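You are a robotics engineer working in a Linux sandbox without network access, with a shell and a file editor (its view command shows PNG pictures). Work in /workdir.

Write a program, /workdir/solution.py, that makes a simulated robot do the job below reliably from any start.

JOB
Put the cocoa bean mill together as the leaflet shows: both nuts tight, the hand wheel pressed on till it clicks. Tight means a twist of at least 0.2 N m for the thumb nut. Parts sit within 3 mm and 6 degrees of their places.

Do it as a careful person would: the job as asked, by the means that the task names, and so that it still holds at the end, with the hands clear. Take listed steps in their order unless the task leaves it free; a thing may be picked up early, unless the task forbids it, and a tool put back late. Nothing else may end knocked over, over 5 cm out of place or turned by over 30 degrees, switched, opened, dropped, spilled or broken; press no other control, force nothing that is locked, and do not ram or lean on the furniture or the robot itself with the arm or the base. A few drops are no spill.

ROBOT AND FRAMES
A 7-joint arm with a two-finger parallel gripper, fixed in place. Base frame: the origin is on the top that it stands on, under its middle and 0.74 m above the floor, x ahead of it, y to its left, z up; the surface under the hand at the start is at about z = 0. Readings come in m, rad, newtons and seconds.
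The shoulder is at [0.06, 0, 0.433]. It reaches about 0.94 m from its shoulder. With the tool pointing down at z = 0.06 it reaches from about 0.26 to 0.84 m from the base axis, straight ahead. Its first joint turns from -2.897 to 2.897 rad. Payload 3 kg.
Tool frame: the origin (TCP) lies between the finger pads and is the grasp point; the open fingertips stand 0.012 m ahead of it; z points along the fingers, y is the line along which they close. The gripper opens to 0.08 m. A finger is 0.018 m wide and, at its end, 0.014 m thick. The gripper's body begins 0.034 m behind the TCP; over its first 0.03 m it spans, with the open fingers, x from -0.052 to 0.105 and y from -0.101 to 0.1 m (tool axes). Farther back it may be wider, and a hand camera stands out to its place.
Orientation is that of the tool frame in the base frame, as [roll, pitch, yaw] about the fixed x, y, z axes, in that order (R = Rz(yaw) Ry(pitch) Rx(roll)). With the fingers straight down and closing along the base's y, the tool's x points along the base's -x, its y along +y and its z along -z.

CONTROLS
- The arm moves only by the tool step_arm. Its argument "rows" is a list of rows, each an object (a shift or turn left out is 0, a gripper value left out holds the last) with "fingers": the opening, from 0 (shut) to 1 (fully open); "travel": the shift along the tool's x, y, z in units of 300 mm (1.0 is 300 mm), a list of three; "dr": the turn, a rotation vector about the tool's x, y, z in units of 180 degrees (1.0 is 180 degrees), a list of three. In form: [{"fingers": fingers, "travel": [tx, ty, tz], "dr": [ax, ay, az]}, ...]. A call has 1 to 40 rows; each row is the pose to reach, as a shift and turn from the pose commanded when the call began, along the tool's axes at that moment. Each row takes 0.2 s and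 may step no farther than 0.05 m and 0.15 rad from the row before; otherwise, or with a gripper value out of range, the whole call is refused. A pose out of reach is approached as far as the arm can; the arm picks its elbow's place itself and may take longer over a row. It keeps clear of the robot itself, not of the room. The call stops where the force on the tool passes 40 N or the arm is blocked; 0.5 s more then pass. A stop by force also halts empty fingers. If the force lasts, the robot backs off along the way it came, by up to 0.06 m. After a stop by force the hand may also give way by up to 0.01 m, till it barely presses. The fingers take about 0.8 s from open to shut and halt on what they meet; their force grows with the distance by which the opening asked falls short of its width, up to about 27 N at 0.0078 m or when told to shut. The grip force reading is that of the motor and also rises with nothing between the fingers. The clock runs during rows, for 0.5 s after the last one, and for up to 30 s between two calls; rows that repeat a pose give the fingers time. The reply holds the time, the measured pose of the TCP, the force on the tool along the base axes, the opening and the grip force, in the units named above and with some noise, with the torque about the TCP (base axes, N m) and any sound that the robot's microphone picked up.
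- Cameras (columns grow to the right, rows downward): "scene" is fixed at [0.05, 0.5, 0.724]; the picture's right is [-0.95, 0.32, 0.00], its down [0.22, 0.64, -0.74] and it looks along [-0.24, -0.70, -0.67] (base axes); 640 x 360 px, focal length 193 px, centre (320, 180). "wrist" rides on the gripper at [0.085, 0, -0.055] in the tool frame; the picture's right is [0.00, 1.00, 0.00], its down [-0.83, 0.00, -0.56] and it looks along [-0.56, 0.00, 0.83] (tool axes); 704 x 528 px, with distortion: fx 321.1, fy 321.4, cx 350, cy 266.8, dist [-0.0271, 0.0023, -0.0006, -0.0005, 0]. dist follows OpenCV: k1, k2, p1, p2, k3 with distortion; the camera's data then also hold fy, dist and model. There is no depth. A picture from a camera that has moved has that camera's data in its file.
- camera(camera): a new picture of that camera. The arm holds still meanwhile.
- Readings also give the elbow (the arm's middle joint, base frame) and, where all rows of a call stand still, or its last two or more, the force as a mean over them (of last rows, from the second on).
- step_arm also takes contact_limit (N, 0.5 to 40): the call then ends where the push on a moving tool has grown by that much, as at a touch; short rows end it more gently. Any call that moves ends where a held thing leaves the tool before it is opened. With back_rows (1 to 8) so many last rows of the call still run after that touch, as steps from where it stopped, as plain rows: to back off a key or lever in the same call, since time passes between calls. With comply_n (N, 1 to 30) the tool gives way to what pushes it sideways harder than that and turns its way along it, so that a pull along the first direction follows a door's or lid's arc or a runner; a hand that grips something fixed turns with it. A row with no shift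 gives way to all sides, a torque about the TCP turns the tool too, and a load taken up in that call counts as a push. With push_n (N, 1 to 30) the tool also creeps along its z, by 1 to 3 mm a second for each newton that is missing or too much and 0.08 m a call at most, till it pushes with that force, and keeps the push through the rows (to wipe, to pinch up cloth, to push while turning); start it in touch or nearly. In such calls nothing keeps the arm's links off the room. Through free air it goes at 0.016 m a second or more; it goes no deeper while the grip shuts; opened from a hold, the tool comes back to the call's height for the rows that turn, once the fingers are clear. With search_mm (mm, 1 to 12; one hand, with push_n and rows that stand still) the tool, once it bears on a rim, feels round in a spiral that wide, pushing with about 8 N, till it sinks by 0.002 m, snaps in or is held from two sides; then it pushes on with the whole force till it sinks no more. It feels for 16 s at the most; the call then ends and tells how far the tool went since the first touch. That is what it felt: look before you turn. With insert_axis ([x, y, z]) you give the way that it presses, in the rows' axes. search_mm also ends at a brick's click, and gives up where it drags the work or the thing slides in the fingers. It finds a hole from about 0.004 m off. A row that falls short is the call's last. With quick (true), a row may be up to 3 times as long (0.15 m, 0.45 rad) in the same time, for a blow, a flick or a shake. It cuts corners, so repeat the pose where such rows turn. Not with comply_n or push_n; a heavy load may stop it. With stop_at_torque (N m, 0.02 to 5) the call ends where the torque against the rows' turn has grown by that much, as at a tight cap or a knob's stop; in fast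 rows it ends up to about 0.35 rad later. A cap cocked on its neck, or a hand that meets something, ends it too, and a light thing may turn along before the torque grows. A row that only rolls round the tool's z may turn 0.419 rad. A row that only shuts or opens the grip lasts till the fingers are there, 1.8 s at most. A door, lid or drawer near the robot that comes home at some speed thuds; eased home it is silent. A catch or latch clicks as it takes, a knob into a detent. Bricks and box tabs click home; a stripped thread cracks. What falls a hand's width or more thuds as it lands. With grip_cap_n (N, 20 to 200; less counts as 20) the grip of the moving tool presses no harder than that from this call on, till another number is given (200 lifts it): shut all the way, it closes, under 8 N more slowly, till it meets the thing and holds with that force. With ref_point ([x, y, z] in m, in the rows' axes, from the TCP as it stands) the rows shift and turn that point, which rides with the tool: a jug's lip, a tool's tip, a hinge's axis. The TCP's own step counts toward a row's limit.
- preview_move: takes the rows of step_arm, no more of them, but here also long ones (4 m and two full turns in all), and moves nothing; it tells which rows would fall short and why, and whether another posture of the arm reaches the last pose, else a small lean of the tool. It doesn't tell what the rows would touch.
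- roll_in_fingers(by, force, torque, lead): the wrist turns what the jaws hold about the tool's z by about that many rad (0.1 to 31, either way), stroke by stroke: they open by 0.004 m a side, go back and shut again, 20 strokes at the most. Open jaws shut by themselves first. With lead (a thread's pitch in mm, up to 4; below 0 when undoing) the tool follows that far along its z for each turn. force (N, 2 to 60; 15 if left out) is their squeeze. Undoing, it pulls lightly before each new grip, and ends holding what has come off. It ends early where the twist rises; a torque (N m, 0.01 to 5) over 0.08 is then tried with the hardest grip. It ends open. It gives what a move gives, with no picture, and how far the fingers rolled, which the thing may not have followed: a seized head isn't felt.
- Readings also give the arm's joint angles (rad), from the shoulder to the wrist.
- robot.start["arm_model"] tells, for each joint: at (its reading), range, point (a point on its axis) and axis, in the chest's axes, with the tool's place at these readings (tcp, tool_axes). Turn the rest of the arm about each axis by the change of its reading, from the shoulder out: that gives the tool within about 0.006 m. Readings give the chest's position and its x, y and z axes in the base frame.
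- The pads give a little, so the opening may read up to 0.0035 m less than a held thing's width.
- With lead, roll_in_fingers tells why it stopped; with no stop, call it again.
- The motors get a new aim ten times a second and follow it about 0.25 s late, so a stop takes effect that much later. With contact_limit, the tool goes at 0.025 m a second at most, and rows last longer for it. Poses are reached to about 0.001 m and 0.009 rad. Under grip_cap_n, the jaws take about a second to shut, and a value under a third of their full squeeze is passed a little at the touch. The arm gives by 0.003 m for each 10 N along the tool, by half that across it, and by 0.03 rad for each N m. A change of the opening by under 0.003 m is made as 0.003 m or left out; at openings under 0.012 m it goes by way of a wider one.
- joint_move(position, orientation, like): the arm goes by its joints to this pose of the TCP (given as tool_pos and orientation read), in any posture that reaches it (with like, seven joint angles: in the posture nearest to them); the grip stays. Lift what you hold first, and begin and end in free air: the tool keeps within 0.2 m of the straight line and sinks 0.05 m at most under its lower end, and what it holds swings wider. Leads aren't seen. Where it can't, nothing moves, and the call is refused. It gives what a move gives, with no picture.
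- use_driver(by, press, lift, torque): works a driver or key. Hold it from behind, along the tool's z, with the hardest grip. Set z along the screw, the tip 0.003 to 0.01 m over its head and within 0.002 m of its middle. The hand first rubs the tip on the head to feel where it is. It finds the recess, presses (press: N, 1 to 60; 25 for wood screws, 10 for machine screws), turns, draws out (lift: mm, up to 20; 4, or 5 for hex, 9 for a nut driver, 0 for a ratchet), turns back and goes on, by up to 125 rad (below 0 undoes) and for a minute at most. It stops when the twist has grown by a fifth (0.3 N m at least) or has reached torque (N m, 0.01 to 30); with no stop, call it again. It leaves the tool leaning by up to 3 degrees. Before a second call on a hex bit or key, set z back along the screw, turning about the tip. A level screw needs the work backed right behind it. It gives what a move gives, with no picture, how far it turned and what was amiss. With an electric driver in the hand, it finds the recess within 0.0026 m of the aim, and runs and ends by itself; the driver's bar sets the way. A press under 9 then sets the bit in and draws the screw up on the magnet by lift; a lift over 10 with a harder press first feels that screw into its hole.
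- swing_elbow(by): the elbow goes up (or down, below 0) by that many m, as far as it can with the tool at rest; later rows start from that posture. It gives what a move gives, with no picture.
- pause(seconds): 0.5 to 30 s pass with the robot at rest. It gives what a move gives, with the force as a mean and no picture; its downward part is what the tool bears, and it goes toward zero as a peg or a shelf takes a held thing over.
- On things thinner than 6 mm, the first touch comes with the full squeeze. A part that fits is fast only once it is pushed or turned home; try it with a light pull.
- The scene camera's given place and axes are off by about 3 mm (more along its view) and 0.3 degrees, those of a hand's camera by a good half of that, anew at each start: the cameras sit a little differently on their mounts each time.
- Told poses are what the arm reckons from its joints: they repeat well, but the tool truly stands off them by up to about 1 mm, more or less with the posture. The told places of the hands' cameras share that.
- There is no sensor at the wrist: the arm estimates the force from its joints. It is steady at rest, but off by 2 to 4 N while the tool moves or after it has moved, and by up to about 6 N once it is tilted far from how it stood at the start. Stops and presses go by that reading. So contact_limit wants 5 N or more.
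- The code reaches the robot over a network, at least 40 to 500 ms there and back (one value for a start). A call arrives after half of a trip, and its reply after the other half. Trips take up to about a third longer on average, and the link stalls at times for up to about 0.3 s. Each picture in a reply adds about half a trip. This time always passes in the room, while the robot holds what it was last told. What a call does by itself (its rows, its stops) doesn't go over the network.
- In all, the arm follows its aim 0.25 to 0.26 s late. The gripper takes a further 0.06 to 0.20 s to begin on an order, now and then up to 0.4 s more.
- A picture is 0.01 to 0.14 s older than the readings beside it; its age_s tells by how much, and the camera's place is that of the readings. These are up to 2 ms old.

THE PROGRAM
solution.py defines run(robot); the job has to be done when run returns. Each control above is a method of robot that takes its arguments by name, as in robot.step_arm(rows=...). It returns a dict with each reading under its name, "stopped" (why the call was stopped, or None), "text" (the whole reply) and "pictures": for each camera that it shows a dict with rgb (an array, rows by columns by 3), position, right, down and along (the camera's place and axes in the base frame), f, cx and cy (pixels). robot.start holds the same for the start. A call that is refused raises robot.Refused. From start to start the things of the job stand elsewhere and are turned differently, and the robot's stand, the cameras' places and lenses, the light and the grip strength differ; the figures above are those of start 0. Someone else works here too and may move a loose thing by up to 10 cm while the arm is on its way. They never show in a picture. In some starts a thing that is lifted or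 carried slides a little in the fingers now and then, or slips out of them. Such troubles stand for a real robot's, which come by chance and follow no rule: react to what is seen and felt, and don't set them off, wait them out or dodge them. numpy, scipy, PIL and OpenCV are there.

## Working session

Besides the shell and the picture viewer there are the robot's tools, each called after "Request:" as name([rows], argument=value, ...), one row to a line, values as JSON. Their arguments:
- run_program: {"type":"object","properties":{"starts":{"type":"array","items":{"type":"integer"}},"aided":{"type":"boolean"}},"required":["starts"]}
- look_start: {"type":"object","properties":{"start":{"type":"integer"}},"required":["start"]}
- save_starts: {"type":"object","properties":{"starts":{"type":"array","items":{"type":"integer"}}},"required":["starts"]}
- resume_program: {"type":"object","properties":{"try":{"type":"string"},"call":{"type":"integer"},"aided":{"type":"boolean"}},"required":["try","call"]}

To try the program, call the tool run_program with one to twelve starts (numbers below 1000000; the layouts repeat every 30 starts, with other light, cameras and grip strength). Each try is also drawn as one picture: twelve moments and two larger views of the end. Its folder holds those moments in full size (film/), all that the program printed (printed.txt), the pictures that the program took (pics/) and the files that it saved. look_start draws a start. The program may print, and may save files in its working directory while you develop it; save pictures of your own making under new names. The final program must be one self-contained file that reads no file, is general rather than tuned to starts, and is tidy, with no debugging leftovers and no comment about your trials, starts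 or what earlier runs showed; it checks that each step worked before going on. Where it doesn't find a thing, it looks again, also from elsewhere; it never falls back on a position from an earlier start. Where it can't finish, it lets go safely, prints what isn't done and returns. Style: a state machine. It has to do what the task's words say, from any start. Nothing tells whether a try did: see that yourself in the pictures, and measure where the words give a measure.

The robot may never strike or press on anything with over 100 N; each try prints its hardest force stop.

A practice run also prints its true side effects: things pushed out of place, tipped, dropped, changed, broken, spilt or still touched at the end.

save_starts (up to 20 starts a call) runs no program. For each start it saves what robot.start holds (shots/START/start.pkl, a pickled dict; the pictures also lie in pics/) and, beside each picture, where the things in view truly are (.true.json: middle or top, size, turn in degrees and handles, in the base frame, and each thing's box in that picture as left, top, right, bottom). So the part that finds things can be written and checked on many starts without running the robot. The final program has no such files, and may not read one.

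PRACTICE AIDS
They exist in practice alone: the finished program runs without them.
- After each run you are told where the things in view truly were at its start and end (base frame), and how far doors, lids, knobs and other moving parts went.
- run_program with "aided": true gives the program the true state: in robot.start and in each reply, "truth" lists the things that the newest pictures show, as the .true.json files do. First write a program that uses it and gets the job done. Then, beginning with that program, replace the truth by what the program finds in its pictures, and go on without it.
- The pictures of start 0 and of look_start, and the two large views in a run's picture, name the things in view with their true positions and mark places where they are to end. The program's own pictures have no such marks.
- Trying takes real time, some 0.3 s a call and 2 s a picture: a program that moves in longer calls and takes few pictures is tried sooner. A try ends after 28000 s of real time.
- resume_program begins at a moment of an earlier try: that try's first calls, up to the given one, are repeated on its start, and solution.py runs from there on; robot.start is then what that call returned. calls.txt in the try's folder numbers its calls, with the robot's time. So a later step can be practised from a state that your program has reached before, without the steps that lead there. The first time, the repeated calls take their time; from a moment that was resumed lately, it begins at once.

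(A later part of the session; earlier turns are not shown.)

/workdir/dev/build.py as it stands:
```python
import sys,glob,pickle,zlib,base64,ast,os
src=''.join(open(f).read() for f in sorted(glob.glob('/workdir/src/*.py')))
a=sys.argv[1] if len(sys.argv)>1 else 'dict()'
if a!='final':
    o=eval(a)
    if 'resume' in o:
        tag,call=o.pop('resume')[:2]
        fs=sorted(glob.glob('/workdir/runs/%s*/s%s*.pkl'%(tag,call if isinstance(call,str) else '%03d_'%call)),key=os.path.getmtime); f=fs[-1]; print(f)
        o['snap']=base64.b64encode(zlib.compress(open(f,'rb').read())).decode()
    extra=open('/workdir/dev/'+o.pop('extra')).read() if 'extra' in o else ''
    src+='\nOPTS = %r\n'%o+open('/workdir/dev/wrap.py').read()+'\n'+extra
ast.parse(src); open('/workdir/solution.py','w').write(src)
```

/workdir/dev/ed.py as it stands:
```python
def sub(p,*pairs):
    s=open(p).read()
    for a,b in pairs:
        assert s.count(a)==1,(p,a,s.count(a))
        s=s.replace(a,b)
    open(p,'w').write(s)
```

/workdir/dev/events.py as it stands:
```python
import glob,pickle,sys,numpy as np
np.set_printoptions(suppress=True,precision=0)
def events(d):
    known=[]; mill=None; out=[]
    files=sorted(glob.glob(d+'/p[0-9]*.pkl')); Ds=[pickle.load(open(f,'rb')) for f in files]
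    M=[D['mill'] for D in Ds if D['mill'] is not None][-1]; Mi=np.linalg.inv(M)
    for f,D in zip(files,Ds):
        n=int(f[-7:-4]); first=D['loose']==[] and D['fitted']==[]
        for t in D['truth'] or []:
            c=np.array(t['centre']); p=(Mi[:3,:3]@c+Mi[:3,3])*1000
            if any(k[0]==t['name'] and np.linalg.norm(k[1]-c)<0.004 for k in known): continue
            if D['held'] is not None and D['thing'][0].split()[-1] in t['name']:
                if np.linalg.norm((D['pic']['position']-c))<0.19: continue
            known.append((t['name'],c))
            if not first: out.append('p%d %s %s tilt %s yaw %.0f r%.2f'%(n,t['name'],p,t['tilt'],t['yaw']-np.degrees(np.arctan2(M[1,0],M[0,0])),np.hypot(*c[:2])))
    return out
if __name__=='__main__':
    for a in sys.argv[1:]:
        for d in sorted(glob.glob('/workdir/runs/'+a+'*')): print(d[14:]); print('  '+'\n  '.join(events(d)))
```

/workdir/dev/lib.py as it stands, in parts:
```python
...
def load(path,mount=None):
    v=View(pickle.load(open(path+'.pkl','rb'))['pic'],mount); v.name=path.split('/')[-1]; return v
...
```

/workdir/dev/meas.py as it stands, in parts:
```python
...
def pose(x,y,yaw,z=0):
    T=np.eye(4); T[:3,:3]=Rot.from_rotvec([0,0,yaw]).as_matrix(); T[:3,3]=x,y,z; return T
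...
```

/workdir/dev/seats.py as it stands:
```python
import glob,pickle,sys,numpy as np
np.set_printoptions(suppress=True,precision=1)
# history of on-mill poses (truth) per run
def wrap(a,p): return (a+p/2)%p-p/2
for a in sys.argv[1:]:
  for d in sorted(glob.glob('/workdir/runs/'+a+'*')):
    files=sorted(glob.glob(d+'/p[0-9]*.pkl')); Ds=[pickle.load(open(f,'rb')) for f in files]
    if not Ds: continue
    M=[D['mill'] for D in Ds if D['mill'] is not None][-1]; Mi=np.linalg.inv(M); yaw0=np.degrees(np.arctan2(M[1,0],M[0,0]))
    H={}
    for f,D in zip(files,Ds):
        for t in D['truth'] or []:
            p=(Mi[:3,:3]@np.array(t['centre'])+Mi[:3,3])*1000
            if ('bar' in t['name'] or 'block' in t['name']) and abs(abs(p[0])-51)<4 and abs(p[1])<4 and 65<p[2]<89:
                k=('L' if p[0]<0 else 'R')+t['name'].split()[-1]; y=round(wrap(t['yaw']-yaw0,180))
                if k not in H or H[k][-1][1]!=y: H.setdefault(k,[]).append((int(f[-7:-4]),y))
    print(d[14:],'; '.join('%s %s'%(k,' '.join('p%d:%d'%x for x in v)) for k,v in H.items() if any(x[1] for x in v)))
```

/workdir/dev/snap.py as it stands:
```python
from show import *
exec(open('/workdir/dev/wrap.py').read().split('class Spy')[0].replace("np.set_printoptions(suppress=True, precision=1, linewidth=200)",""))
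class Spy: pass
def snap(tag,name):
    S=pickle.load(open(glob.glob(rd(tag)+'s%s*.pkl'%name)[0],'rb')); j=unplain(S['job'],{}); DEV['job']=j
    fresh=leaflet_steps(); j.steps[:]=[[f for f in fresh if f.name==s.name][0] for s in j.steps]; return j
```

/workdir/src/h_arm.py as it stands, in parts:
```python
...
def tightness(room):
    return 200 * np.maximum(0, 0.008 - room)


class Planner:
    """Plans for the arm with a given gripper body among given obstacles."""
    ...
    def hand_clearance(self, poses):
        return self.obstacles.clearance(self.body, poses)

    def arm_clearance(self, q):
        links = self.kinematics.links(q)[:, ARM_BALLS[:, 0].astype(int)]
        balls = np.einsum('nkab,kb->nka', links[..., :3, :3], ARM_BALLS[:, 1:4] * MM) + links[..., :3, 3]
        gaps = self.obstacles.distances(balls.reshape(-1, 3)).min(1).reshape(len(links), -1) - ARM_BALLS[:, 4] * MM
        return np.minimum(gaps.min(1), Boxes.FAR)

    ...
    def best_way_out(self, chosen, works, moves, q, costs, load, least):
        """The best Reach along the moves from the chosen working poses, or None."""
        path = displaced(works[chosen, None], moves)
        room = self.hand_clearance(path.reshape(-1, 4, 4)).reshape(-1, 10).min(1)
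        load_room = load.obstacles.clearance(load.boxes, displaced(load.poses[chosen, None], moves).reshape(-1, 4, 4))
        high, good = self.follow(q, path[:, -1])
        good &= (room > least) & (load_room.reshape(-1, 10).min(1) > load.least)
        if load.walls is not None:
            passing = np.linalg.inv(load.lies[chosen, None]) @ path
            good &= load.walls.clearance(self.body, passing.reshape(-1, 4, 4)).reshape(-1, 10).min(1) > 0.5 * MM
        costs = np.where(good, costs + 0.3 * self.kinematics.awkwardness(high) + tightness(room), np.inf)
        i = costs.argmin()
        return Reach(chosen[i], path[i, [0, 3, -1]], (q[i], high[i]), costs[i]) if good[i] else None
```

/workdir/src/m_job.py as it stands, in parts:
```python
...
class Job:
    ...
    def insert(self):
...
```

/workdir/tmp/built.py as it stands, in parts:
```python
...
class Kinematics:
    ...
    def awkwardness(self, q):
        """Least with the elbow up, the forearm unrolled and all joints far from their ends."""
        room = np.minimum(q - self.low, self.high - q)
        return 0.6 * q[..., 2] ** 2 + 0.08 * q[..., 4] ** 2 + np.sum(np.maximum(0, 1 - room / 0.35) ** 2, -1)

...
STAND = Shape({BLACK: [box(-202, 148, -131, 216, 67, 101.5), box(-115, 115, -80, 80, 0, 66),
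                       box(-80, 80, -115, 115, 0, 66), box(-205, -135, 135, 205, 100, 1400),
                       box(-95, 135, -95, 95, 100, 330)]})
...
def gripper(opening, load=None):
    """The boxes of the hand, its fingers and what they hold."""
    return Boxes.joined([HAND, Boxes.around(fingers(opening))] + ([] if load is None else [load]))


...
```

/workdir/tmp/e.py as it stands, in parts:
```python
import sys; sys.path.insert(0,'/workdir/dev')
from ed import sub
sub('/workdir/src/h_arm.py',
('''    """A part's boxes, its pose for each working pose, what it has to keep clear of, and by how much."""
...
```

```bash
cd /workdir && export OMP_NUM_THREADS=1 OPENBLAS_NUM_THREADS=1 && awk '/\[choose\] bean hopper/,/\[choose\] nib pan/' runs/025_start83/log.txt | grep -v "pause\|joint_move" | cut -c1-200 | head -110; python3 dev/events.py 025_start83 | tail -12
```

```text
[choose] bean hopper t=962 #385 real 903 
   plan bean hopper at [ 237.2 -191.4    0. ] tilt 0 w67 o79 lean 5 cost 3.4 -> PARK [-145.4 -295.1   97.3] lean 5 cost 1.5
[approach] bean hopper t=962 #385 real 910 
   #386 step_arm  -> [114.7 -17.6 175.8] F[1.4 0.5 2.7] w78.9 
   p079 see_thing 0.94 n349 at [ 238.4 -191.4    0. ] moved [1.2 0.  0. ] rot [ 0.  0. -0.]
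   #390 step_arm {'contact_limit': 10} -> [ 199.1 -187.8  148.3] F[ 1.4 -0.5  1.5] w78.9 out of reach, approached as far as the arm can: row 16 (row 16: joint 3 at its end (1 is at the shoulder); shor
   #391 step_arm {'contact_limit': 10} -> [ 199.3 -187.5  145.6] F[ 1.4 -0.3  1.7] w78.9 out of reach, approached as far as the arm can: row 2 (row 2: joint 3 at its end (1 is at the shoulder); short 
   p080 see_thing 0.70 n542 at [ 238.  -191.3    0. ] moved [-0.4  0.1  0. ] rot [0.  0.  0.1]
[pick] bean hopper t=982 #393 real 923 
   #394 step_arm {'contact_limit': 8} -> [ 197.7 -188.1  143.8] F[ 1.4 -0.2  2. ] w78.9 out of reach, approached as far as the arm can: row 2 (row 2: joint 3 at its end (1 is at the shoulder); short b
   #395 step_arm {'contact_limit': 8} -> [ 196.4 -188.5  141. ] F[ 0.8 -0.5  3.2] w78.9 out of reach, approached as far as the arm can: row 3 (row 3: joint 3 at its end (1 is at the shoulder); short b
[back_off] bean hopper t=986 #395 real 924 the fingers met something
[mislay] bean hopper t=986 #395 real 924 
   #396 step_arm  -> [ 200.6 -187.4  222.1] F[ 1.1 -1.3  1.9] w78.9 
[search] bean hopper t=988 #396 real 925 
   leads ['[ 236.9 -191.4   70.9]']
[inspect] bean hopper t=996 #400 real 931 
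   found bean hopper at [ 238.1 -191.3   70.9] up [0.0, 0.0, 1.0]
[choose] bean hopper t=1008 #409 real 943 
   plan bean hopper at [ 238.1 -191.3    0. ] tilt 0 w67 o79 lean 0 cost 3.5 -> PARK [-160.  -260.    97.3] lean 0 cost 1.4
[approach] bean hopper t=1008 #409 real 950 
   #410 step_arm  -> [ 206.1 -340.2  152.6] F[-0.4  0.   0.9] w78.9 
   #413 step_arm  -> [ 239.3 -191.9  222.7] F[ 0.8 -0.3  0.5] w78.9 
   p085 see_thing 0.67 n510 at [ 238.2 -191.     0. ] moved [0.1 0.3 0. ] rot [0. 0. 0.]
   #416 step_arm {'contact_limit': 10} -> [ 238.8 -192.   216.8] F[1.  0.5 1. ] w78.9 out of reach, approached as far as the arm can: row 2 (row 2: the arm would meet the robot's body; short by 0.004 
   #417 step_arm {'contact_limit': 10} -> [ 238.8 -192.1  216.8] F[0.9 0.5 1. ] w78.9 out of reach, approached as far as the arm can: row 1 (row 1: the arm would meet the robot's body; short by 0.005 
   p086 see_thing 0.72 n521 at [ 238.1 -191.     0. ] moved [-0.1  0.1  0. ] rot [ 0.   0.  -0.1]
[pick] bean hopper t=1034 #419 real 966 
   #420 step_arm {'contact_limit': 8} -> [ 238.7 -191.8  211.9] F[0.3 0.1 1.3] w78.9 out of reach, approached as far as the arm can: row 4 (row 4: the arm would meet the robot's body; short by 0.005 m
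   #421 step_arm {'contact_limit': 8} -> [ 238.8 -191.8  211.9] F[0.3 0.  1.3] w78.9 out of reach, approached as far as the arm can: row 2 (row 2: the arm would meet the robot's body; short by 0.005 m
   #422 step_arm {'contact_limit': 8} -> [ 238.8 -191.8  211.9] F[0.4 0.1 1.3] w78.9 out of reach, approached as far as the arm can: row 2 (row 2: the arm would meet the robot's body; short by 0.005 m
   #423 step_arm {'contact_limit': 8} -> [ 238.8 -191.8  211.9] F[0.4 0.  1.3] w78.9 out of reach, approached as far as the arm can: row 2 (row 2: the arm would meet the robot's body; short by 0.005 m
[back_off] bean hopper t=1040 #423 real 969 the fingers met something
[mislay] bean hopper t=1040 #423 real 969 
   #424 step_arm  -> [ 238.7 -190.7  222.5] F[ 0.9 -0.5  1.9] w78.9 
[search] bean hopper t=1041 #424 real 970 
   leads ['[ 237.9 -190.7   70.9]']
[inspect] bean hopper t=1047 #428 real 975 
   found bean hopper at [ 237.9 -191.3   70.9] up [0.0, 0.0, 1.0]
[choose] bean hopper t=1060 #437 real 988 
   plan bean hopper at [ 237.9 -191.3    0. ] tilt 0 w67 o79 lean 5 cost 3.7 -> PARK [-124.9 -274.5   97.3] lean 5 cost 1.5
[approach] bean hopper t=1060 #437 real 996 
   #438 step_arm  -> [ 207.3 -339.   152.9] F[0.7 0.8 0.3] w78.9 
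   p091 see_thing 0.75 n478 at [ 238.4 -190.9    0. ] moved [0.5 0.4 0. ] rot [0. 0. 0.]
   #444 step_arm {'contact_limit': 10} -> [ 199.7 -186.4  147.3] F[-0.5  0.4  1.7] w78.9 out of reach, approached as far as the arm can: row 17 (row 17: joint 3 at its end (1 is at the shoulder); shor
   #445 step_arm {'contact_limit': 10} -> [ 199.2 -187.   144. ] F[0.4 0.1 0.9] w78.9 out of reach, approached as far as the arm can: row 2 (row 2: joint 3 at its end (1 is at the shoulder); short by 
   p092 see_thing 0.72 n635 at [ 238. -191.    0.] moved [-0.4 -0.   0. ] rot [ 0.  0. -0.]
[pick] bean hopper t=1088 #447 real 1012 
   #448 step_arm {'contact_limit': 8} -> [ 197.6 -187.6  142.8] F[0.3 0.1 1.5] w78.9 out of reach, approached as far as the arm can: row 2 (row 2: joint 3 at its end (1 is at the shoulder); short by 0
   #449 step_arm {'contact_limit': 8} -> [ 196.4 -187.9  139.8] F[ 0.6 -0.6  2.4] w78.9 out of reach, approached as far as the arm can: row 3 (row 3: joint 3 at its end (1 is at the shoulder); short b
[back_off] bean hopper t=1090 #449 real 1013 the fingers met something
[mislay] bean hopper t=1090 #449 real 1013 
   #450 step_arm  -> [ 201.  -186.8  222.1] F[ 0.7 -0.6  1.9] w78.9 
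[search] bean hopper t=1092 #450 real 1014 
   leads ['[ 237.1 -191.4   70.9]']
[inspect] bean hopper t=1099 #454 real 1019 
   found bean hopper at [ 238.  -191.3   70.9] up [0.0, 0.0, 1.0]
[choose] bean hopper t=1113 #463 real 1033 
   plan bean hopper at [ 238.  -191.3    0. ] tilt 0 w12 o36 lean 40 cost 4.1 -> PARK [-160.  -260.   103.1] lean 40 cost 2.3
[approach] bean hopper t=1113 #463 real 1040 
   #464 step_arm  -> [ 205.9 -339.8  152.2] F[ 0.8 -0.2  0.1] w35.7 
   p097 see_thing 0.85 n305 at [ 237.8 -191.     0. ] moved [-0.2  0.4  0. ] rot [ 0.  0. -0.]
   #468 step_arm {'contact_limit': 10} -> [ 237.9 -191.3  133. ] F[1.5 2.2 3.6] w35.7 
   p098 see_thing 0.74 n463 at [ 238.1 -190.9    0. ] moved [0.3 0.1 0. ] rot [0. 0. 0.]
[pick] bean hopper t=1135 #470 real 1053 
   #471 step_arm {'contact_limit': 8} -> [ 237.7 -191.1  102.6] F[2.4 0.8 2.7] w35.7 
   #472 step_arm  -> [ 237.7 -191.   102.8] F[2.5 0.6 3.1] w12.0 
[carry] bean hopper t=1141 #472 real 1056 
   #473 step_arm  -> [ 238.5 -191.6  133.2] F[2.3 0.5 1.2] w12.0 
   #474 step_arm  -> [-161.  -258.6  159.3] F[ 1.4 -0.8 -0.6] w12.0 
   #475 step_arm {'contact_limit': 10} -> [-159.4 -259.9  132.3] F[ 1.   0.1 -0.9] w12.0 
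[set_down] bean hopper t=1149 #475 real 1065 
   p099 see_held 0.72 n497 at [-66.7   0.3  78.7] moved [-1.1  0.3 -0.5] rot [ 0.1 -0.3  0.1]
   #478 step_arm {'contact_limit': 6} -> [-159.8 -260.5  102. ] F[0.9 0.8 0.7] w12.0 
   #479 step_arm  -> [-159.8 -260.5  101.9] F[0.7 0.9 1.4] w20.0 
   #480 step_arm  -> [-160.1 -260.5  133. ] F[1.9 1.8 1.6] w20.0 
   #481 step_arm  -> [-159.5 -260.6  227.8] F[ 0.4 -0.8  1.4] w20.0 
[choose] bean hopper t=1158 #481 real 1075 
   plan bean hopper at [-160.2 -261.1    0. ] tilt 0 w12 o24 lean 0 cost 0.1 -> mill [  0.   0. 149.] lean 0 cost 0.1
[approach] bean hopper t=1158 #481 real 1075 
   #482 step_arm  -> [-159.7 -260.5  227.8] F[ 0.3 -0.6  1.3] w23.9 
   p100 see_thing 0.69 n623 at [-159.7 -260.3    0. ] moved [0.5 0.8 0. ] rot [-0. -0.  0.]
   #486 step_arm {'contact_limit': 10} -> [-159.4 -260.6  134.7] F[ 1.4 -0.1  1.7] w23.9 
   p101 see_thing 0.58 n904 at [-159.9 -260.3    0. ] moved [-0.2 -0.   0. ] rot [-0. -0. -0.]
[pick] bean hopper t=1170 #488 real 1082 
   #489 step_arm {'contact_limit': 8} -> [-160.  -261.   104.6] F[1.2 0.2 1.6] w23.9 
   #490 step_arm  -> [-159.9 -260.9  104.5] F[1.5 0.1 1.7] w11.7 
[carry] bean hopper t=1175 #490 real 1085 
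   #491 step_arm  -> [-159.9 -260.9  134.6] F[1.9 0.  0.1] w11.7 
   #492 step_arm  -> [-159.3 -260.8  175.1] F[ 0.9  0.1 -0.4] w11.7 
   #493 step_arm  -> [ -0.1   0.7 268.1] F[ 0.5 -0.1 -1.2] w11.7 
   #494 step_arm  -> [ -0.1  -1.  229.2] F[ 0.3 -0.2  0. ] w11.7 
   #495 step_arm {'contact_limit': 10} -> [ -0.   -0.2 203.5] F[ 1.3 -0.6 -0.9] w11.7 
[line_up] bean hopper t=1184 #495 real 1095 
   #496 step_arm {'contact_limit': 10} -> [ -0.4   0.6 204. ] F[ 0.9 -0.3 -0.8] w11.7 
   p102 see_held 0.71 n983 at [ -0.1   0.5 105.1] moved [-0.4  0.5  0.6] rot [-0.2 -0.2 -0. ]
   p102 see_mill 0.64 n499 at [0.2 0.  0.1] moved [0.2 0.  0.1] rot [-0. -0. -0.]
   #499 step_arm {'contact_limit': 10} -> [ -0.9  -0.3 194.7] F[ 0.5 -0.4 -0.3] w11.7 
   p103 see_held 0.72 n981 at [ -0.2   0.5 105.1] moved [-0.1 -0.  -0. ] rot [ 0. -0. -0.]
   p103 see_mill 0.60 n501 at [ 0.2 -0.3  0.2] moved [ 0.1 -0.3  0.2] rot [ 0. -0.  0.]
[insert] bean hopper t=1190 #501 real 1102 
   #502 step_arm {'contact_limit': 10} -> [  0.1  -0.2 149. ] F[ 0.3 -1.1  3.3] w11.7 
   depth left -0.3
[release] bean hopper t=1196 #502 real 1108 
   #503 step_arm  -> [  0.3  -0.4 149. ] F[ 1.5 -0.4  0.5] w16.8 
[check] bean hopper t=1198 #503 real 1109 
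   p104 see_mill 0.61 n499 at [ 0.2 -0.2 -0.1] moved [ 0.   0.1 -0.3] rot [-0.  0.  0.]
   p104 see_on_mill 0.72 n863 at [ 1.  -0.5 43.8] moved [ 0.8 -0.3 -0.2] rot [-0.1  0.1 -0. ]
[next_step] bean hopper t=1199 #505 real 1111 
   #506 step_arm  -> [  0.3  -0.7 202.4] F[ 0.6 -0.4  2.2] w16.8 
  p43 clamp bar [ -98. -124.    8.] tilt 90 yaw -5 r0.59
  p51 clamp bar [-52.  -1.  86.] tilt 0 yaw 0 r0.59
  p55 clamp bar [-178. -184.    6.] tilt 0 yaw -225 r0.65
  p63 clamp bar [51.  0. 86.] tilt 0 yaw -360 r0.50
  p69 thumb nut [-51.   0.  99.] tilt 0 yaw -6 r0.59
  p74 class nib bowl [570. 321.  35.] tilt 0 yaw -360 r0.60
  p78 hand wheel [ 77. -19.  74.] tilt 90 yaw -90 r0.47
  p79 thumb nut [51.  0. 99.] tilt 0 yaw -236 r0.50
  p100 bean hopper [-161. -260.   54.] tilt 0 yaw -157 r0.63
  p104 bean hopper [ 1. -1. 98.] tilt 0 yaw -180 r0.54
  p107 nib pan [229.  59.  15.] tilt 0 yaw -16 r0.41
  p113 nib pan [  0. -11.  21.] tilt 0 yaw 0 r0.54
```

```bash
cd /workdir && export OMP_NUM_THREADS=1 OPENBLAS_NUM_THREADS=1 && awk '/\[line_up\] idle/,/\[choose\] left clamp/' runs/025_start85/log.txt | grep -v "pause\|joint_move" | cut -c1-250 | head -40; echo; awk '/\[choose\] right clamp/,/\[line_up\] right clamp/' runs/025_start90/log.txt | grep -v "pause\|joint_move" | cut -c1-200 | head -50; python3 dev/seats.py 025
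```

```text
[line_up] idle roller t=280 #153 real 285 
   #154 step_arm {'contact_limit': 10} -> [ -0.   18.7 119.7] F[ 0.6 -1.7 -3. ] w49.9 
   p033 see_held 0.76 n273 at [ 1.   0.2 20.9] moved [ 0.1  0.2 -0.1] rot [-0.2  0.   0. ]
   p033 see_mill 0.47 n1724 at [-0.1 -0.  -0.3] moved [-0.1 -0.  -0.3] rot [-0.  0. -0.]
   #157 step_arm {'contact_limit': 10} -> [  0.2  20.  110.6] F[ 0.2 -1.5 -3.2] w49.9 
   p034 see_held 0.62 n267 at [ 0.9  0.3 20.8] moved [-0.  0. -0.] rot [-0.  0. -0.]
   p034 see_mill 0.48 n1780 at [ 0.2  0.  -0.9] moved [ 0.2  0.1 -0.6] rot [-0.1 -0.   0. ]
[insert] idle roller t=285 #159 real 292 
   #160 step_arm {'contact_limit': 10} -> [ 0.2 19.5 98.4] F[ 0.2 -1.  -1.9] w49.9 stopped in row 9: TOUCH
   #161 step_arm {'push_n': 10, 'search_mm': 3, 'insert_axis': [-0.003, -0.001, 1.0]} -> [-2.3 20.6 97.7] F[ 3.3 -1.1 -2. ] w49.9 the tool went since the first touch: [-0.0027, 0.001, -0.0007] | stopped in row 3: it sank and bears again, or is held f
   depth left 3.2
[back_out] idle roller t=294 #161 real 309 the part does not go in
   #162 step_arm  -> [ -2.2  20.  119.4] F[ 0.7 -0.5 -3.9] w49.9 
[line_up] idle roller t=295 #162 real 311 
   #163 step_arm {'contact_limit': 10} -> [  0.5  19.4 119.5] F[ 0.7 -0.9 -4.2] w49.9 
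   p035 see_held 0.69 n276 at [ 1.   0.4 22.8] moved [0.  0.1 1.9] rot [-0.2 -0.  -0.1]
   p035 see_mill 0.46 n1743 at [-0.1 -0.1 -0.2] moved [-0.2 -0.1  0.7] rot [ 0.1  0.  -0. ]
   #166 step_arm {'contact_limit': 10} -> [  0.2  19.7 111.6] F[ 0.3 -0.6 -3.8] w49.9 
   p036 see_held 0.56 n267 at [ 0.9  0.4 22.8] moved [-0. -0. -0.] rot [-0. -0. -0.]
   p036 see_mill 0.47 n1685 at [-0.1 -0.3  0.1] moved [-0.  -0.2  0.2] rot [ 0.  0. -0.]
[insert] idle roller t=301 #168 real 318 
   #169 step_arm {'contact_limit': 10} -> [ 0.5 20.  97.5] F[-0.3 -0.4  5. ] w49.9 
   depth left 0.1
[release] idle roller t=304 #169 real 321 
   #170 step_arm  -> [ 0.3 19.1 95.3] F[-0.3 -0.9  1.3] w54.7 
[check] idle roller t=305 #170 real 323 
   p037 see_mill 0.49 n1747 at [-0.2 -0.3 -0.1] moved [-0.1 -0.1 -0.2] rot [-0.  0.  0.]
   p037 see_on_mill 0.48 n165 at [ 0.5 18.5 74.7] moved [0.4 0.4 0.3] rot [ 0.  -0.2 -0. ]
[next_step] idle roller t=306 #172 real 325 
   #173 step_arm  -> [ -0.   19.1 120.4] F[ 0.5 -0.4 -0.7] w54.7 
   #174 step_arm  -> [ -0.6  18.9 163.9] F[-0.5 -1.3 -0.3] w54.7 
[choose] left clamp bar t=309 #174 real 327 

[choose] right clamp bar t=342 #178 real 356 
   plan clamp bar at [  99. -102.    0.] tilt 0 w66 o78 lean 0 cost 2.0 -> PARK [ 180. -220.   14.] lean 0 cost 1.8
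[approach] right clamp bar t=342 #178 real 358 
   #179 step_arm  -> [-50.8   0.1 141.9] F[-0.5 -0.7  0.7] w78.5 
   p037 see_thing 0.87 n153 at [  99.  -102.6    0. ] moved [ 0.  -0.7  0. ] rot [0. 0. 0.]
   #184 step_arm {'contact_limit': 10} -> [  98.2 -101.8   43.3] F[ 0.4 -0.3  1.6] w78.5 
   p038 see_thing 0.76 n242 at [  99.1 -102.6    0. ] moved [0.2 0.  0. ] rot [0.  0.  0.1]
[pick] right clamp bar t=357 #186 real 368 
   #187 step_arm {'contact_limit': 8} -> [  99.  -102.9   13.4] F[0.5 0.9 1. ] w78.5 
   #188 step_arm  -> [  99.2 -102.9   13.6] F[0.3 0.8 0.9] w0.0 
   #189 step_arm  -> [  99.2 -102.9   13.5] F[0.3 0.9 0.9] w77.7 
[back_off] right clamp bar t=365 #189 real 373 the fingers missed the part
[mislay] right clamp bar t=365 #189 real 373 
   #190 step_arm  -> [  98.7 -103.    44.2] F[0.  0.1 0.2] w77.7 
   #191 step_arm  -> [  98.5 -102.1  138.9] F[-0.5  1.   0.4] w77.7 
[search] right clamp bar t=369 #191 real 375 
   leads ['[ 171.3 -115.8    6. ]', '[ 143.6 -120.7   33. ]']
[inspect] right clamp bar t=372 #194 real 379 
   found clamp bar at [ 171.4 -115.8    6. ] up [0.0, 0.0, 1.0]
[choose] right clamp bar t=387 #203 real 391 
   plan clamp bar at [ 171.4 -115.8    0. ] tilt 0 w16 o28 lean 0 cost 0.9 -> mill [51.   0.  95.3] lean 0 cost 1.5
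[approach] right clamp bar t=387 #203 real 391 
   #204 step_arm  -> [168.9 -29.2 154.8] F[-0.2 -1.2  2. ] w27.7 
   p043 see_thing 0.97 n124 at [ 171.6 -115.8    0. ] moved [0.2 0.  0. ] rot [ 0.   0.  -0.1]
   #208 step_arm {'contact_limit': 10} -> [ 171.9 -115.8   44.8] F[0.5 0.4 0.5] w27.7 
   p044 see_thing 0.85 n196 at [ 171.1 -116.2    0. ] moved [-0.5 -0.4  0. ] rot [0.  0.  0.1]
[pick] right clamp bar t=401 #210 real 400 
   #211 step_arm {'contact_limit': 8} -> [ 171.3 -116.4   15.1] F[-0.5  0.   0.6] w27.7 
   #212 step_arm  -> [ 171.3 -116.4   15.2] F[-0.1 -0.2  0.6] w15.6 
[carry] right clamp bar t=406 #212 real 403 
   #213 step_arm  -> [ 170.8 -116.3   45.8] F[ 0.8 -0.2 -1.3] w15.6 
   #214 step_arm  -> [ 170.5 -115.5   85.3] F[ 0.2  0.7 -1. ] w15.6 
   #215 step_arm  -> [ 51.2  -0.4 161.6] F[ 0.6  0.2 -1.1] w15.6 
   #217 step_arm {'contact_limit': 10} -> [ 51.4   0.2 137.5] F[-0.3 -0.6  0.9] w15.6 
[line_up] right clamp bar t=416 #217 real 412 
025_start100 
025_start83 Rblock p30:0 p35:1 p40:0
025_start84 
025_start85 Lblock p13:0 p35:4 p50:2; Lbar p42:0 p50:-1
025_start86 
025_start87 Rblock p24:1 p29:0
025_start88 
025_start89 Rblock p18:0 p28:-2 p33:-1; Lbar p33:0 p53:-1
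025_start90 Lbar p36:-1
025_start91 
025_start92 
025_start93 
```

```bash
cd /workdir && export OMP_NUM_THREADS=1 OPENBLAS_NUM_THREADS=1 && grep -h "out of reach" runs/02[0-5]_start*/log.txt | sed 's/.*as the arm can: //' | sed 's/[0-9.]\+ m.*//; s/row [0-9]*//g' | sort | uniq -c;  grep -c "out of reach" runs/02[0-5]_start*/log.txt | grep -v ":0"; cat > dev/t3.py <<'EOF'
from snap import *
np.set_printoptions(precision=2)
for name in ('395_back_off','423_back_off','449_back_off','472_carry'):
    j=snap('025_83',name); t=j.plan.take; a=j.arm
    pl=Planner(a,gripper(j.plan.opening),STAND.boxes)
    print(name,'q',a.q,'\n ready',t.ready_posture,'\n above',t.above_posture,'clear work/now',pl.hand_clearance(np.array([t.work,a.pose]))*1000, pl.arm_clearance(np.array([t.ready_posture,a.q]))*1000, a.pose[:3,3]*1000, a.pose[:3,0])
print(pickle.load(open(glob.glob('/workdir/shots/*/start.pkl')[0],'rb'))['arm_model']['range'])
EOF
cd dev; python3 t3.py; grep -h "out of reach" ../runs/025_start83/log.txt | head -3 | cut -c80-500
```

```text
      8  (: joint 3 at its end (1 is at the shoulder); short by 
     22  (: the arm would meet the robot's body; short by 
runs/021_start70/log.txt:16
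runs/025_start83/log.txt:14
395_back_off q [ 2.7  -0.22 -2.85  2.81  2.46 -0.06 -2.5 ] 
 ready [ 0.08  0.26 -0.15  2.84  2.38  0.05 -2.33] 
 above [ 0.8  -0.15 -1.05  2.8   2.8  -0.35 -2.96] clear work/now [16.87 21.39] [40. 40.] [273.9 -79.  141. ] [-0.99  0.12 -0.07]
423_back_off q [ 0.85 -0.14 -1.11  2.87  2.76 -0.36  0.23] 
 ready [-0.04  0.25 -0.03  2.9   2.33  0.01  0.86] 
 above [ 0.71 -0.18 -0.97  2.87  2.76 -0.4   0.22] clear work/now [33.75 38.65] [39.74 40.  ] [231.6 -75.7 211.9] [ 0.99 -0.12  0.  ]
449_back_off q [ 2.67 -0.23 -2.83  2.8   2.49 -0.06  0.58] 
 ready [ 0.09  0.26 -0.16  2.84  2.38  0.05  0.81] 
 above [ 0.78 -0.15 -1.04  2.8   2.8  -0.35  0.17] clear work/now [40. 40.] [40. 40.] [273.9 -79.6 139.8] [ 0.99 -0.12  0.08]
472_carry q [-0.45  0.33 -0.11  2.86  0.67  0.68 -0.09] 
 ready [-0.51  0.19 -0.09  2.91  0.55  0.75  0.01] 
 above [-0.5  -0.26 -0.2   2.98  0.3   1.07  0.26] clear work/now [22.   21.99] [40. 40.] [232.7 -76.5 102.8] [-0.3   0.71  0.64]
[[-2.86234, 2.86234], [-1.72788, 1.72788], [-2.86234, 2.86234], [0.10472, 3.03687], [-2.86234, 2.86234], [-0.57596, 3.12414], [-3.64774, 2.07694]]
.5] w78.9 out of reach, approached as far as the arm can: row 16 (row 16: joint 3 at its end (1 is at the shoulder); short by 0.006 m and 0.0 rad)
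.7] w78.9 out of reach, approached as far as the arm can: row 2 (row 2: joint 3 at its end (1 is at the shoulder); short by 0.006 m and 0.0 rad)
 ] w78.9 out of reach, approached as far as the arm can: row 2 (row 2: joint 3 at its end (1 is at the shoulder); short by 0.003 m and 0.0 rad)
```

```bash
cd /workdir && export OMP_NUM_THREADS=1 OPENBLAS_NUM_THREADS=1 && python3 - <<'EOF'
import sys; sys.path.insert(0,'/workdir/dev')
from ed import sub
sub('/workdir/src/h_arm.py',('''        costs = np.where(good, costs + 0.3 * self.kinematics.awkwardness(high) + tightness(room), np.inf)
''','''        whirl = 3 * np.maximum(0, np.abs(high - q).max(1) - 0.45)
        costs = np.where(good, costs + 0.3 * self.kinematics.awkwardness(high) + whirl + tightness(room), np.inf)
'''))
EOF
(python3 dev/plan1.py $(seq 0 14) > tmp/plan_a.txt 2>&1 & sleep 2; python3 dev/plan1.py $(seq 15 29) > tmp/plan_b.txt 2>&1; wait); cat tmp/plan_a.txt tmp/plan_b.txt > tmp/plan_after.txt; diff <(sed 's/ [0-9]*s / /' tmp/plan_before.txt) <(sed 's/ [0-9]*s / /' tmp/plan_after.txt) | cut -c1-220; grep "^23 " tmp/plan_after.txt
```

```text
3c3
< 2 bar*4.9(w66 l20>0 t0) pan*1.0(w2 l0>0 t0)
---
> 2 bar*5.0(w66 l20>0 t0) pan*1.0(w2 l0>0 t0)
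5c5
< 4 block*2.2(w66 l0>0 t0) block*2.7(w16 l0>5 t0) Rnut<wheel*1.9(w58 l5>5 t0) nut*5.1(w27 l35>0 t0)
---
> 4 block*2.2(w66 l0>0 t0) block*2.7(w16 l0>5 t0) Rnut<wheel*2.0(w58 l10>5 t0) nut*5.1(w27 l35>0 t0)
11c11
< 10 bar*3.3(w16 l0>10 t0) nut*5.5(w27 l40>10 t0) wheel<hopper*1.1(w12 l5>5 t0)
---
> 10 bar*3.3(w16 l0>10 t0) nut*5.5(w27 l40>10 t0) wheel<hopper*1.3(w12 l15>15 t0)
21c21
< 20 bar*3.5(w66 l15>0 t0) pan*2.3(w2 l5>5 t0)
---
> 20 bar*3.5(w66 l15>0 t0) pan*2.7(w2 l5>5 t0)
24,25c24,25
< 23 block*7.6(w66 l40>15 t0) hopper*3.4(w67 l0>0 t0)
< 24 block*2.9(w66 l0>0 t0) pan*1.5(w2 l0>0 t0)
---
> 23 block*7.6(w66 l40>15 t0) hopper*4.1(w67 l10>10 t0)
> 24 block*3.3(w66 l5>0 t0) pan*1.5(w2 l0>0 t0)
23 12s block*7.6(w66 l40>15 t0) hopper*4.1(w67 l10>10 t0)
```

```bash
cd /workdir && awk '/\[choose\] right thumb/,/\[line_up\] right thumb/' runs/025_start88/log.txt | grep "^\[\|plan \|found\|leads\|heard" | cut -c1-200 | head -60; python3 dev/events.py 025_start88 | tail -12
```

```text
[choose] right thumb nut t=564 #258 real 548 
   plan thumb nut at [269.5  45.3   0. ] tilt 0 w27 o39 lean 5 cost 2.4 -> PARK [-179.9  100.1   15.3] lean 0 cost 2.9
[approach] right thumb nut t=564 #258 real 549 
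[pick] right thumb nut t=578 #266 real 559 
[carry] right thumb nut t=583 #268 real 563 
   #270 step_arm  -> [-179.6  100.9  231.1] F[ 0.2 -1.  -1.8] w0.0 heard: thud | stopped in row 21: the held thing left the tool
[lost] right thumb nut t=589 #270 real 570 
[mislay] right thumb nut t=591 #271 real 571 the part slipped from the fingers
[search] right thumb nut t=591 #271 real 571 
   leads ['[-185.1   94.     8.8]']
[inspect] right thumb nut t=594 #274 real 574 
   found thumb nut at [-184.9   93.9    6.2] up [0.0, 0.0, -1.0]
[choose] right thumb nut t=612 #287 real 589 
   plan thumb nut at [-184.9   93.9   15. ] tilt 180 w27 o39 lean 50 cost 20.1 -> PARK [-192.4  105.1   20.6] lean 30 cost 17.9
[approach] right thumb nut t=612 #287 real 590 
[pick] right thumb nut t=624 #294 real 600 
[carry] right thumb nut t=629 #296 real 603 
[set_down] right thumb nut t=641 #301 real 617 
[choose] right thumb nut t=649 #307 real 625 
   plan thumb nut at [-188.7  102.8   13.2] tilt 90 w27 o39 lean 4 cost 3.3 -> PARK [-183.6  101.5   22.1] lean 30 cost 4.9
[approach] right thumb nut t=649 #307 real 626 
[pick] right thumb nut t=666 #317 real 638 
[carry] right thumb nut t=671 #319 real 642 
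[set_down] right thumb nut t=676 #323 real 649 
[mislay] right thumb nut t=686 #329 real 658 
[search] right thumb nut t=686 #329 real 658 
   leads ['[-195.4  102.     8.8]']
[inspect] right thumb nut t=692 #334 real 664 
   found thumb nut at [-194.8  101.4    8.8] up [0.0, 0.0, 1.0]
[choose] right thumb nut t=710 #347 real 677 
   plan thumb nut at [-194.8  101.4    0. ] tilt 0 w27 o39 lean 0 cost 0.7 -> mill [ 51.    0.  116.3] lean 0 cost 0.0
[approach] right thumb nut t=710 #347 real 678 
[pick] right thumb nut t=721 #354 real 686 
[carry] right thumb nut t=726 #356 real 689 
[line_up] right thumb nut t=734 #361 real 698 
  p44 clamp bar [52.  1. 86.] tilt 0 yaw 180 r0.62
  p50 class nib bowl [570. 322.  35.] tilt 0 yaw 0 r1.22
  p52 thumb nut [-184.   95.    8.] tilt 180 yaw -7 r0.47
  p52 thumb nut [-51.   1.  99.] tilt 0 yaw 108 r0.53
  p59 thumb nut [-183.  102.   13.] tilt 90 yaw -111 r0.47
  p62 thumb nut [-195.  103.    8.] tilt 0 yaw -89 r0.46
  p75 thumb nut [52.  1. 99.] tilt 0 yaw 220 r0.62
  p75 hand wheel [ 79. -18.  74.] tilt 90 yaw 90 r0.64
  p79 bean hopper [ 180. -220.   54.] tilt 0 yaw 68 r0.71
  p83 bean hopper [-0.  0. 98.] tilt 0 yaw 180 r0.57
  p87 nib pan [-177.   93.   15.] tilt 0 yaw 23 r0.47
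  p89 nib pan [-0. -9. 21.] tilt 0 yaw 0 r0.57
```

```bash
cd /workdir && ls && cat build.sh && wc -l src/*.py && ls runs | tail -5
```

```text
build.sh
dev
old
pics
runs
shots
solution.py
src
start0
tmp
#!/bin/bash
cd /workdir && python3 dev/build.py "$@"
   100 src/a_base.py
   153 src/b_shape.py
   200 src/c_view.py
    64 src/d_parts.py
   166 src/e_find.py
    97 src/f_kin.py
    45 src/g_body.py
   309 src/h_arm.py
   246 src/i_kinds.py
   148 src/j_room.py
   186 src/k_plan.py
   518 src/m_job.py
  2232 total
025_start89
025_start90
025_start91
025_start92
025_start93
```

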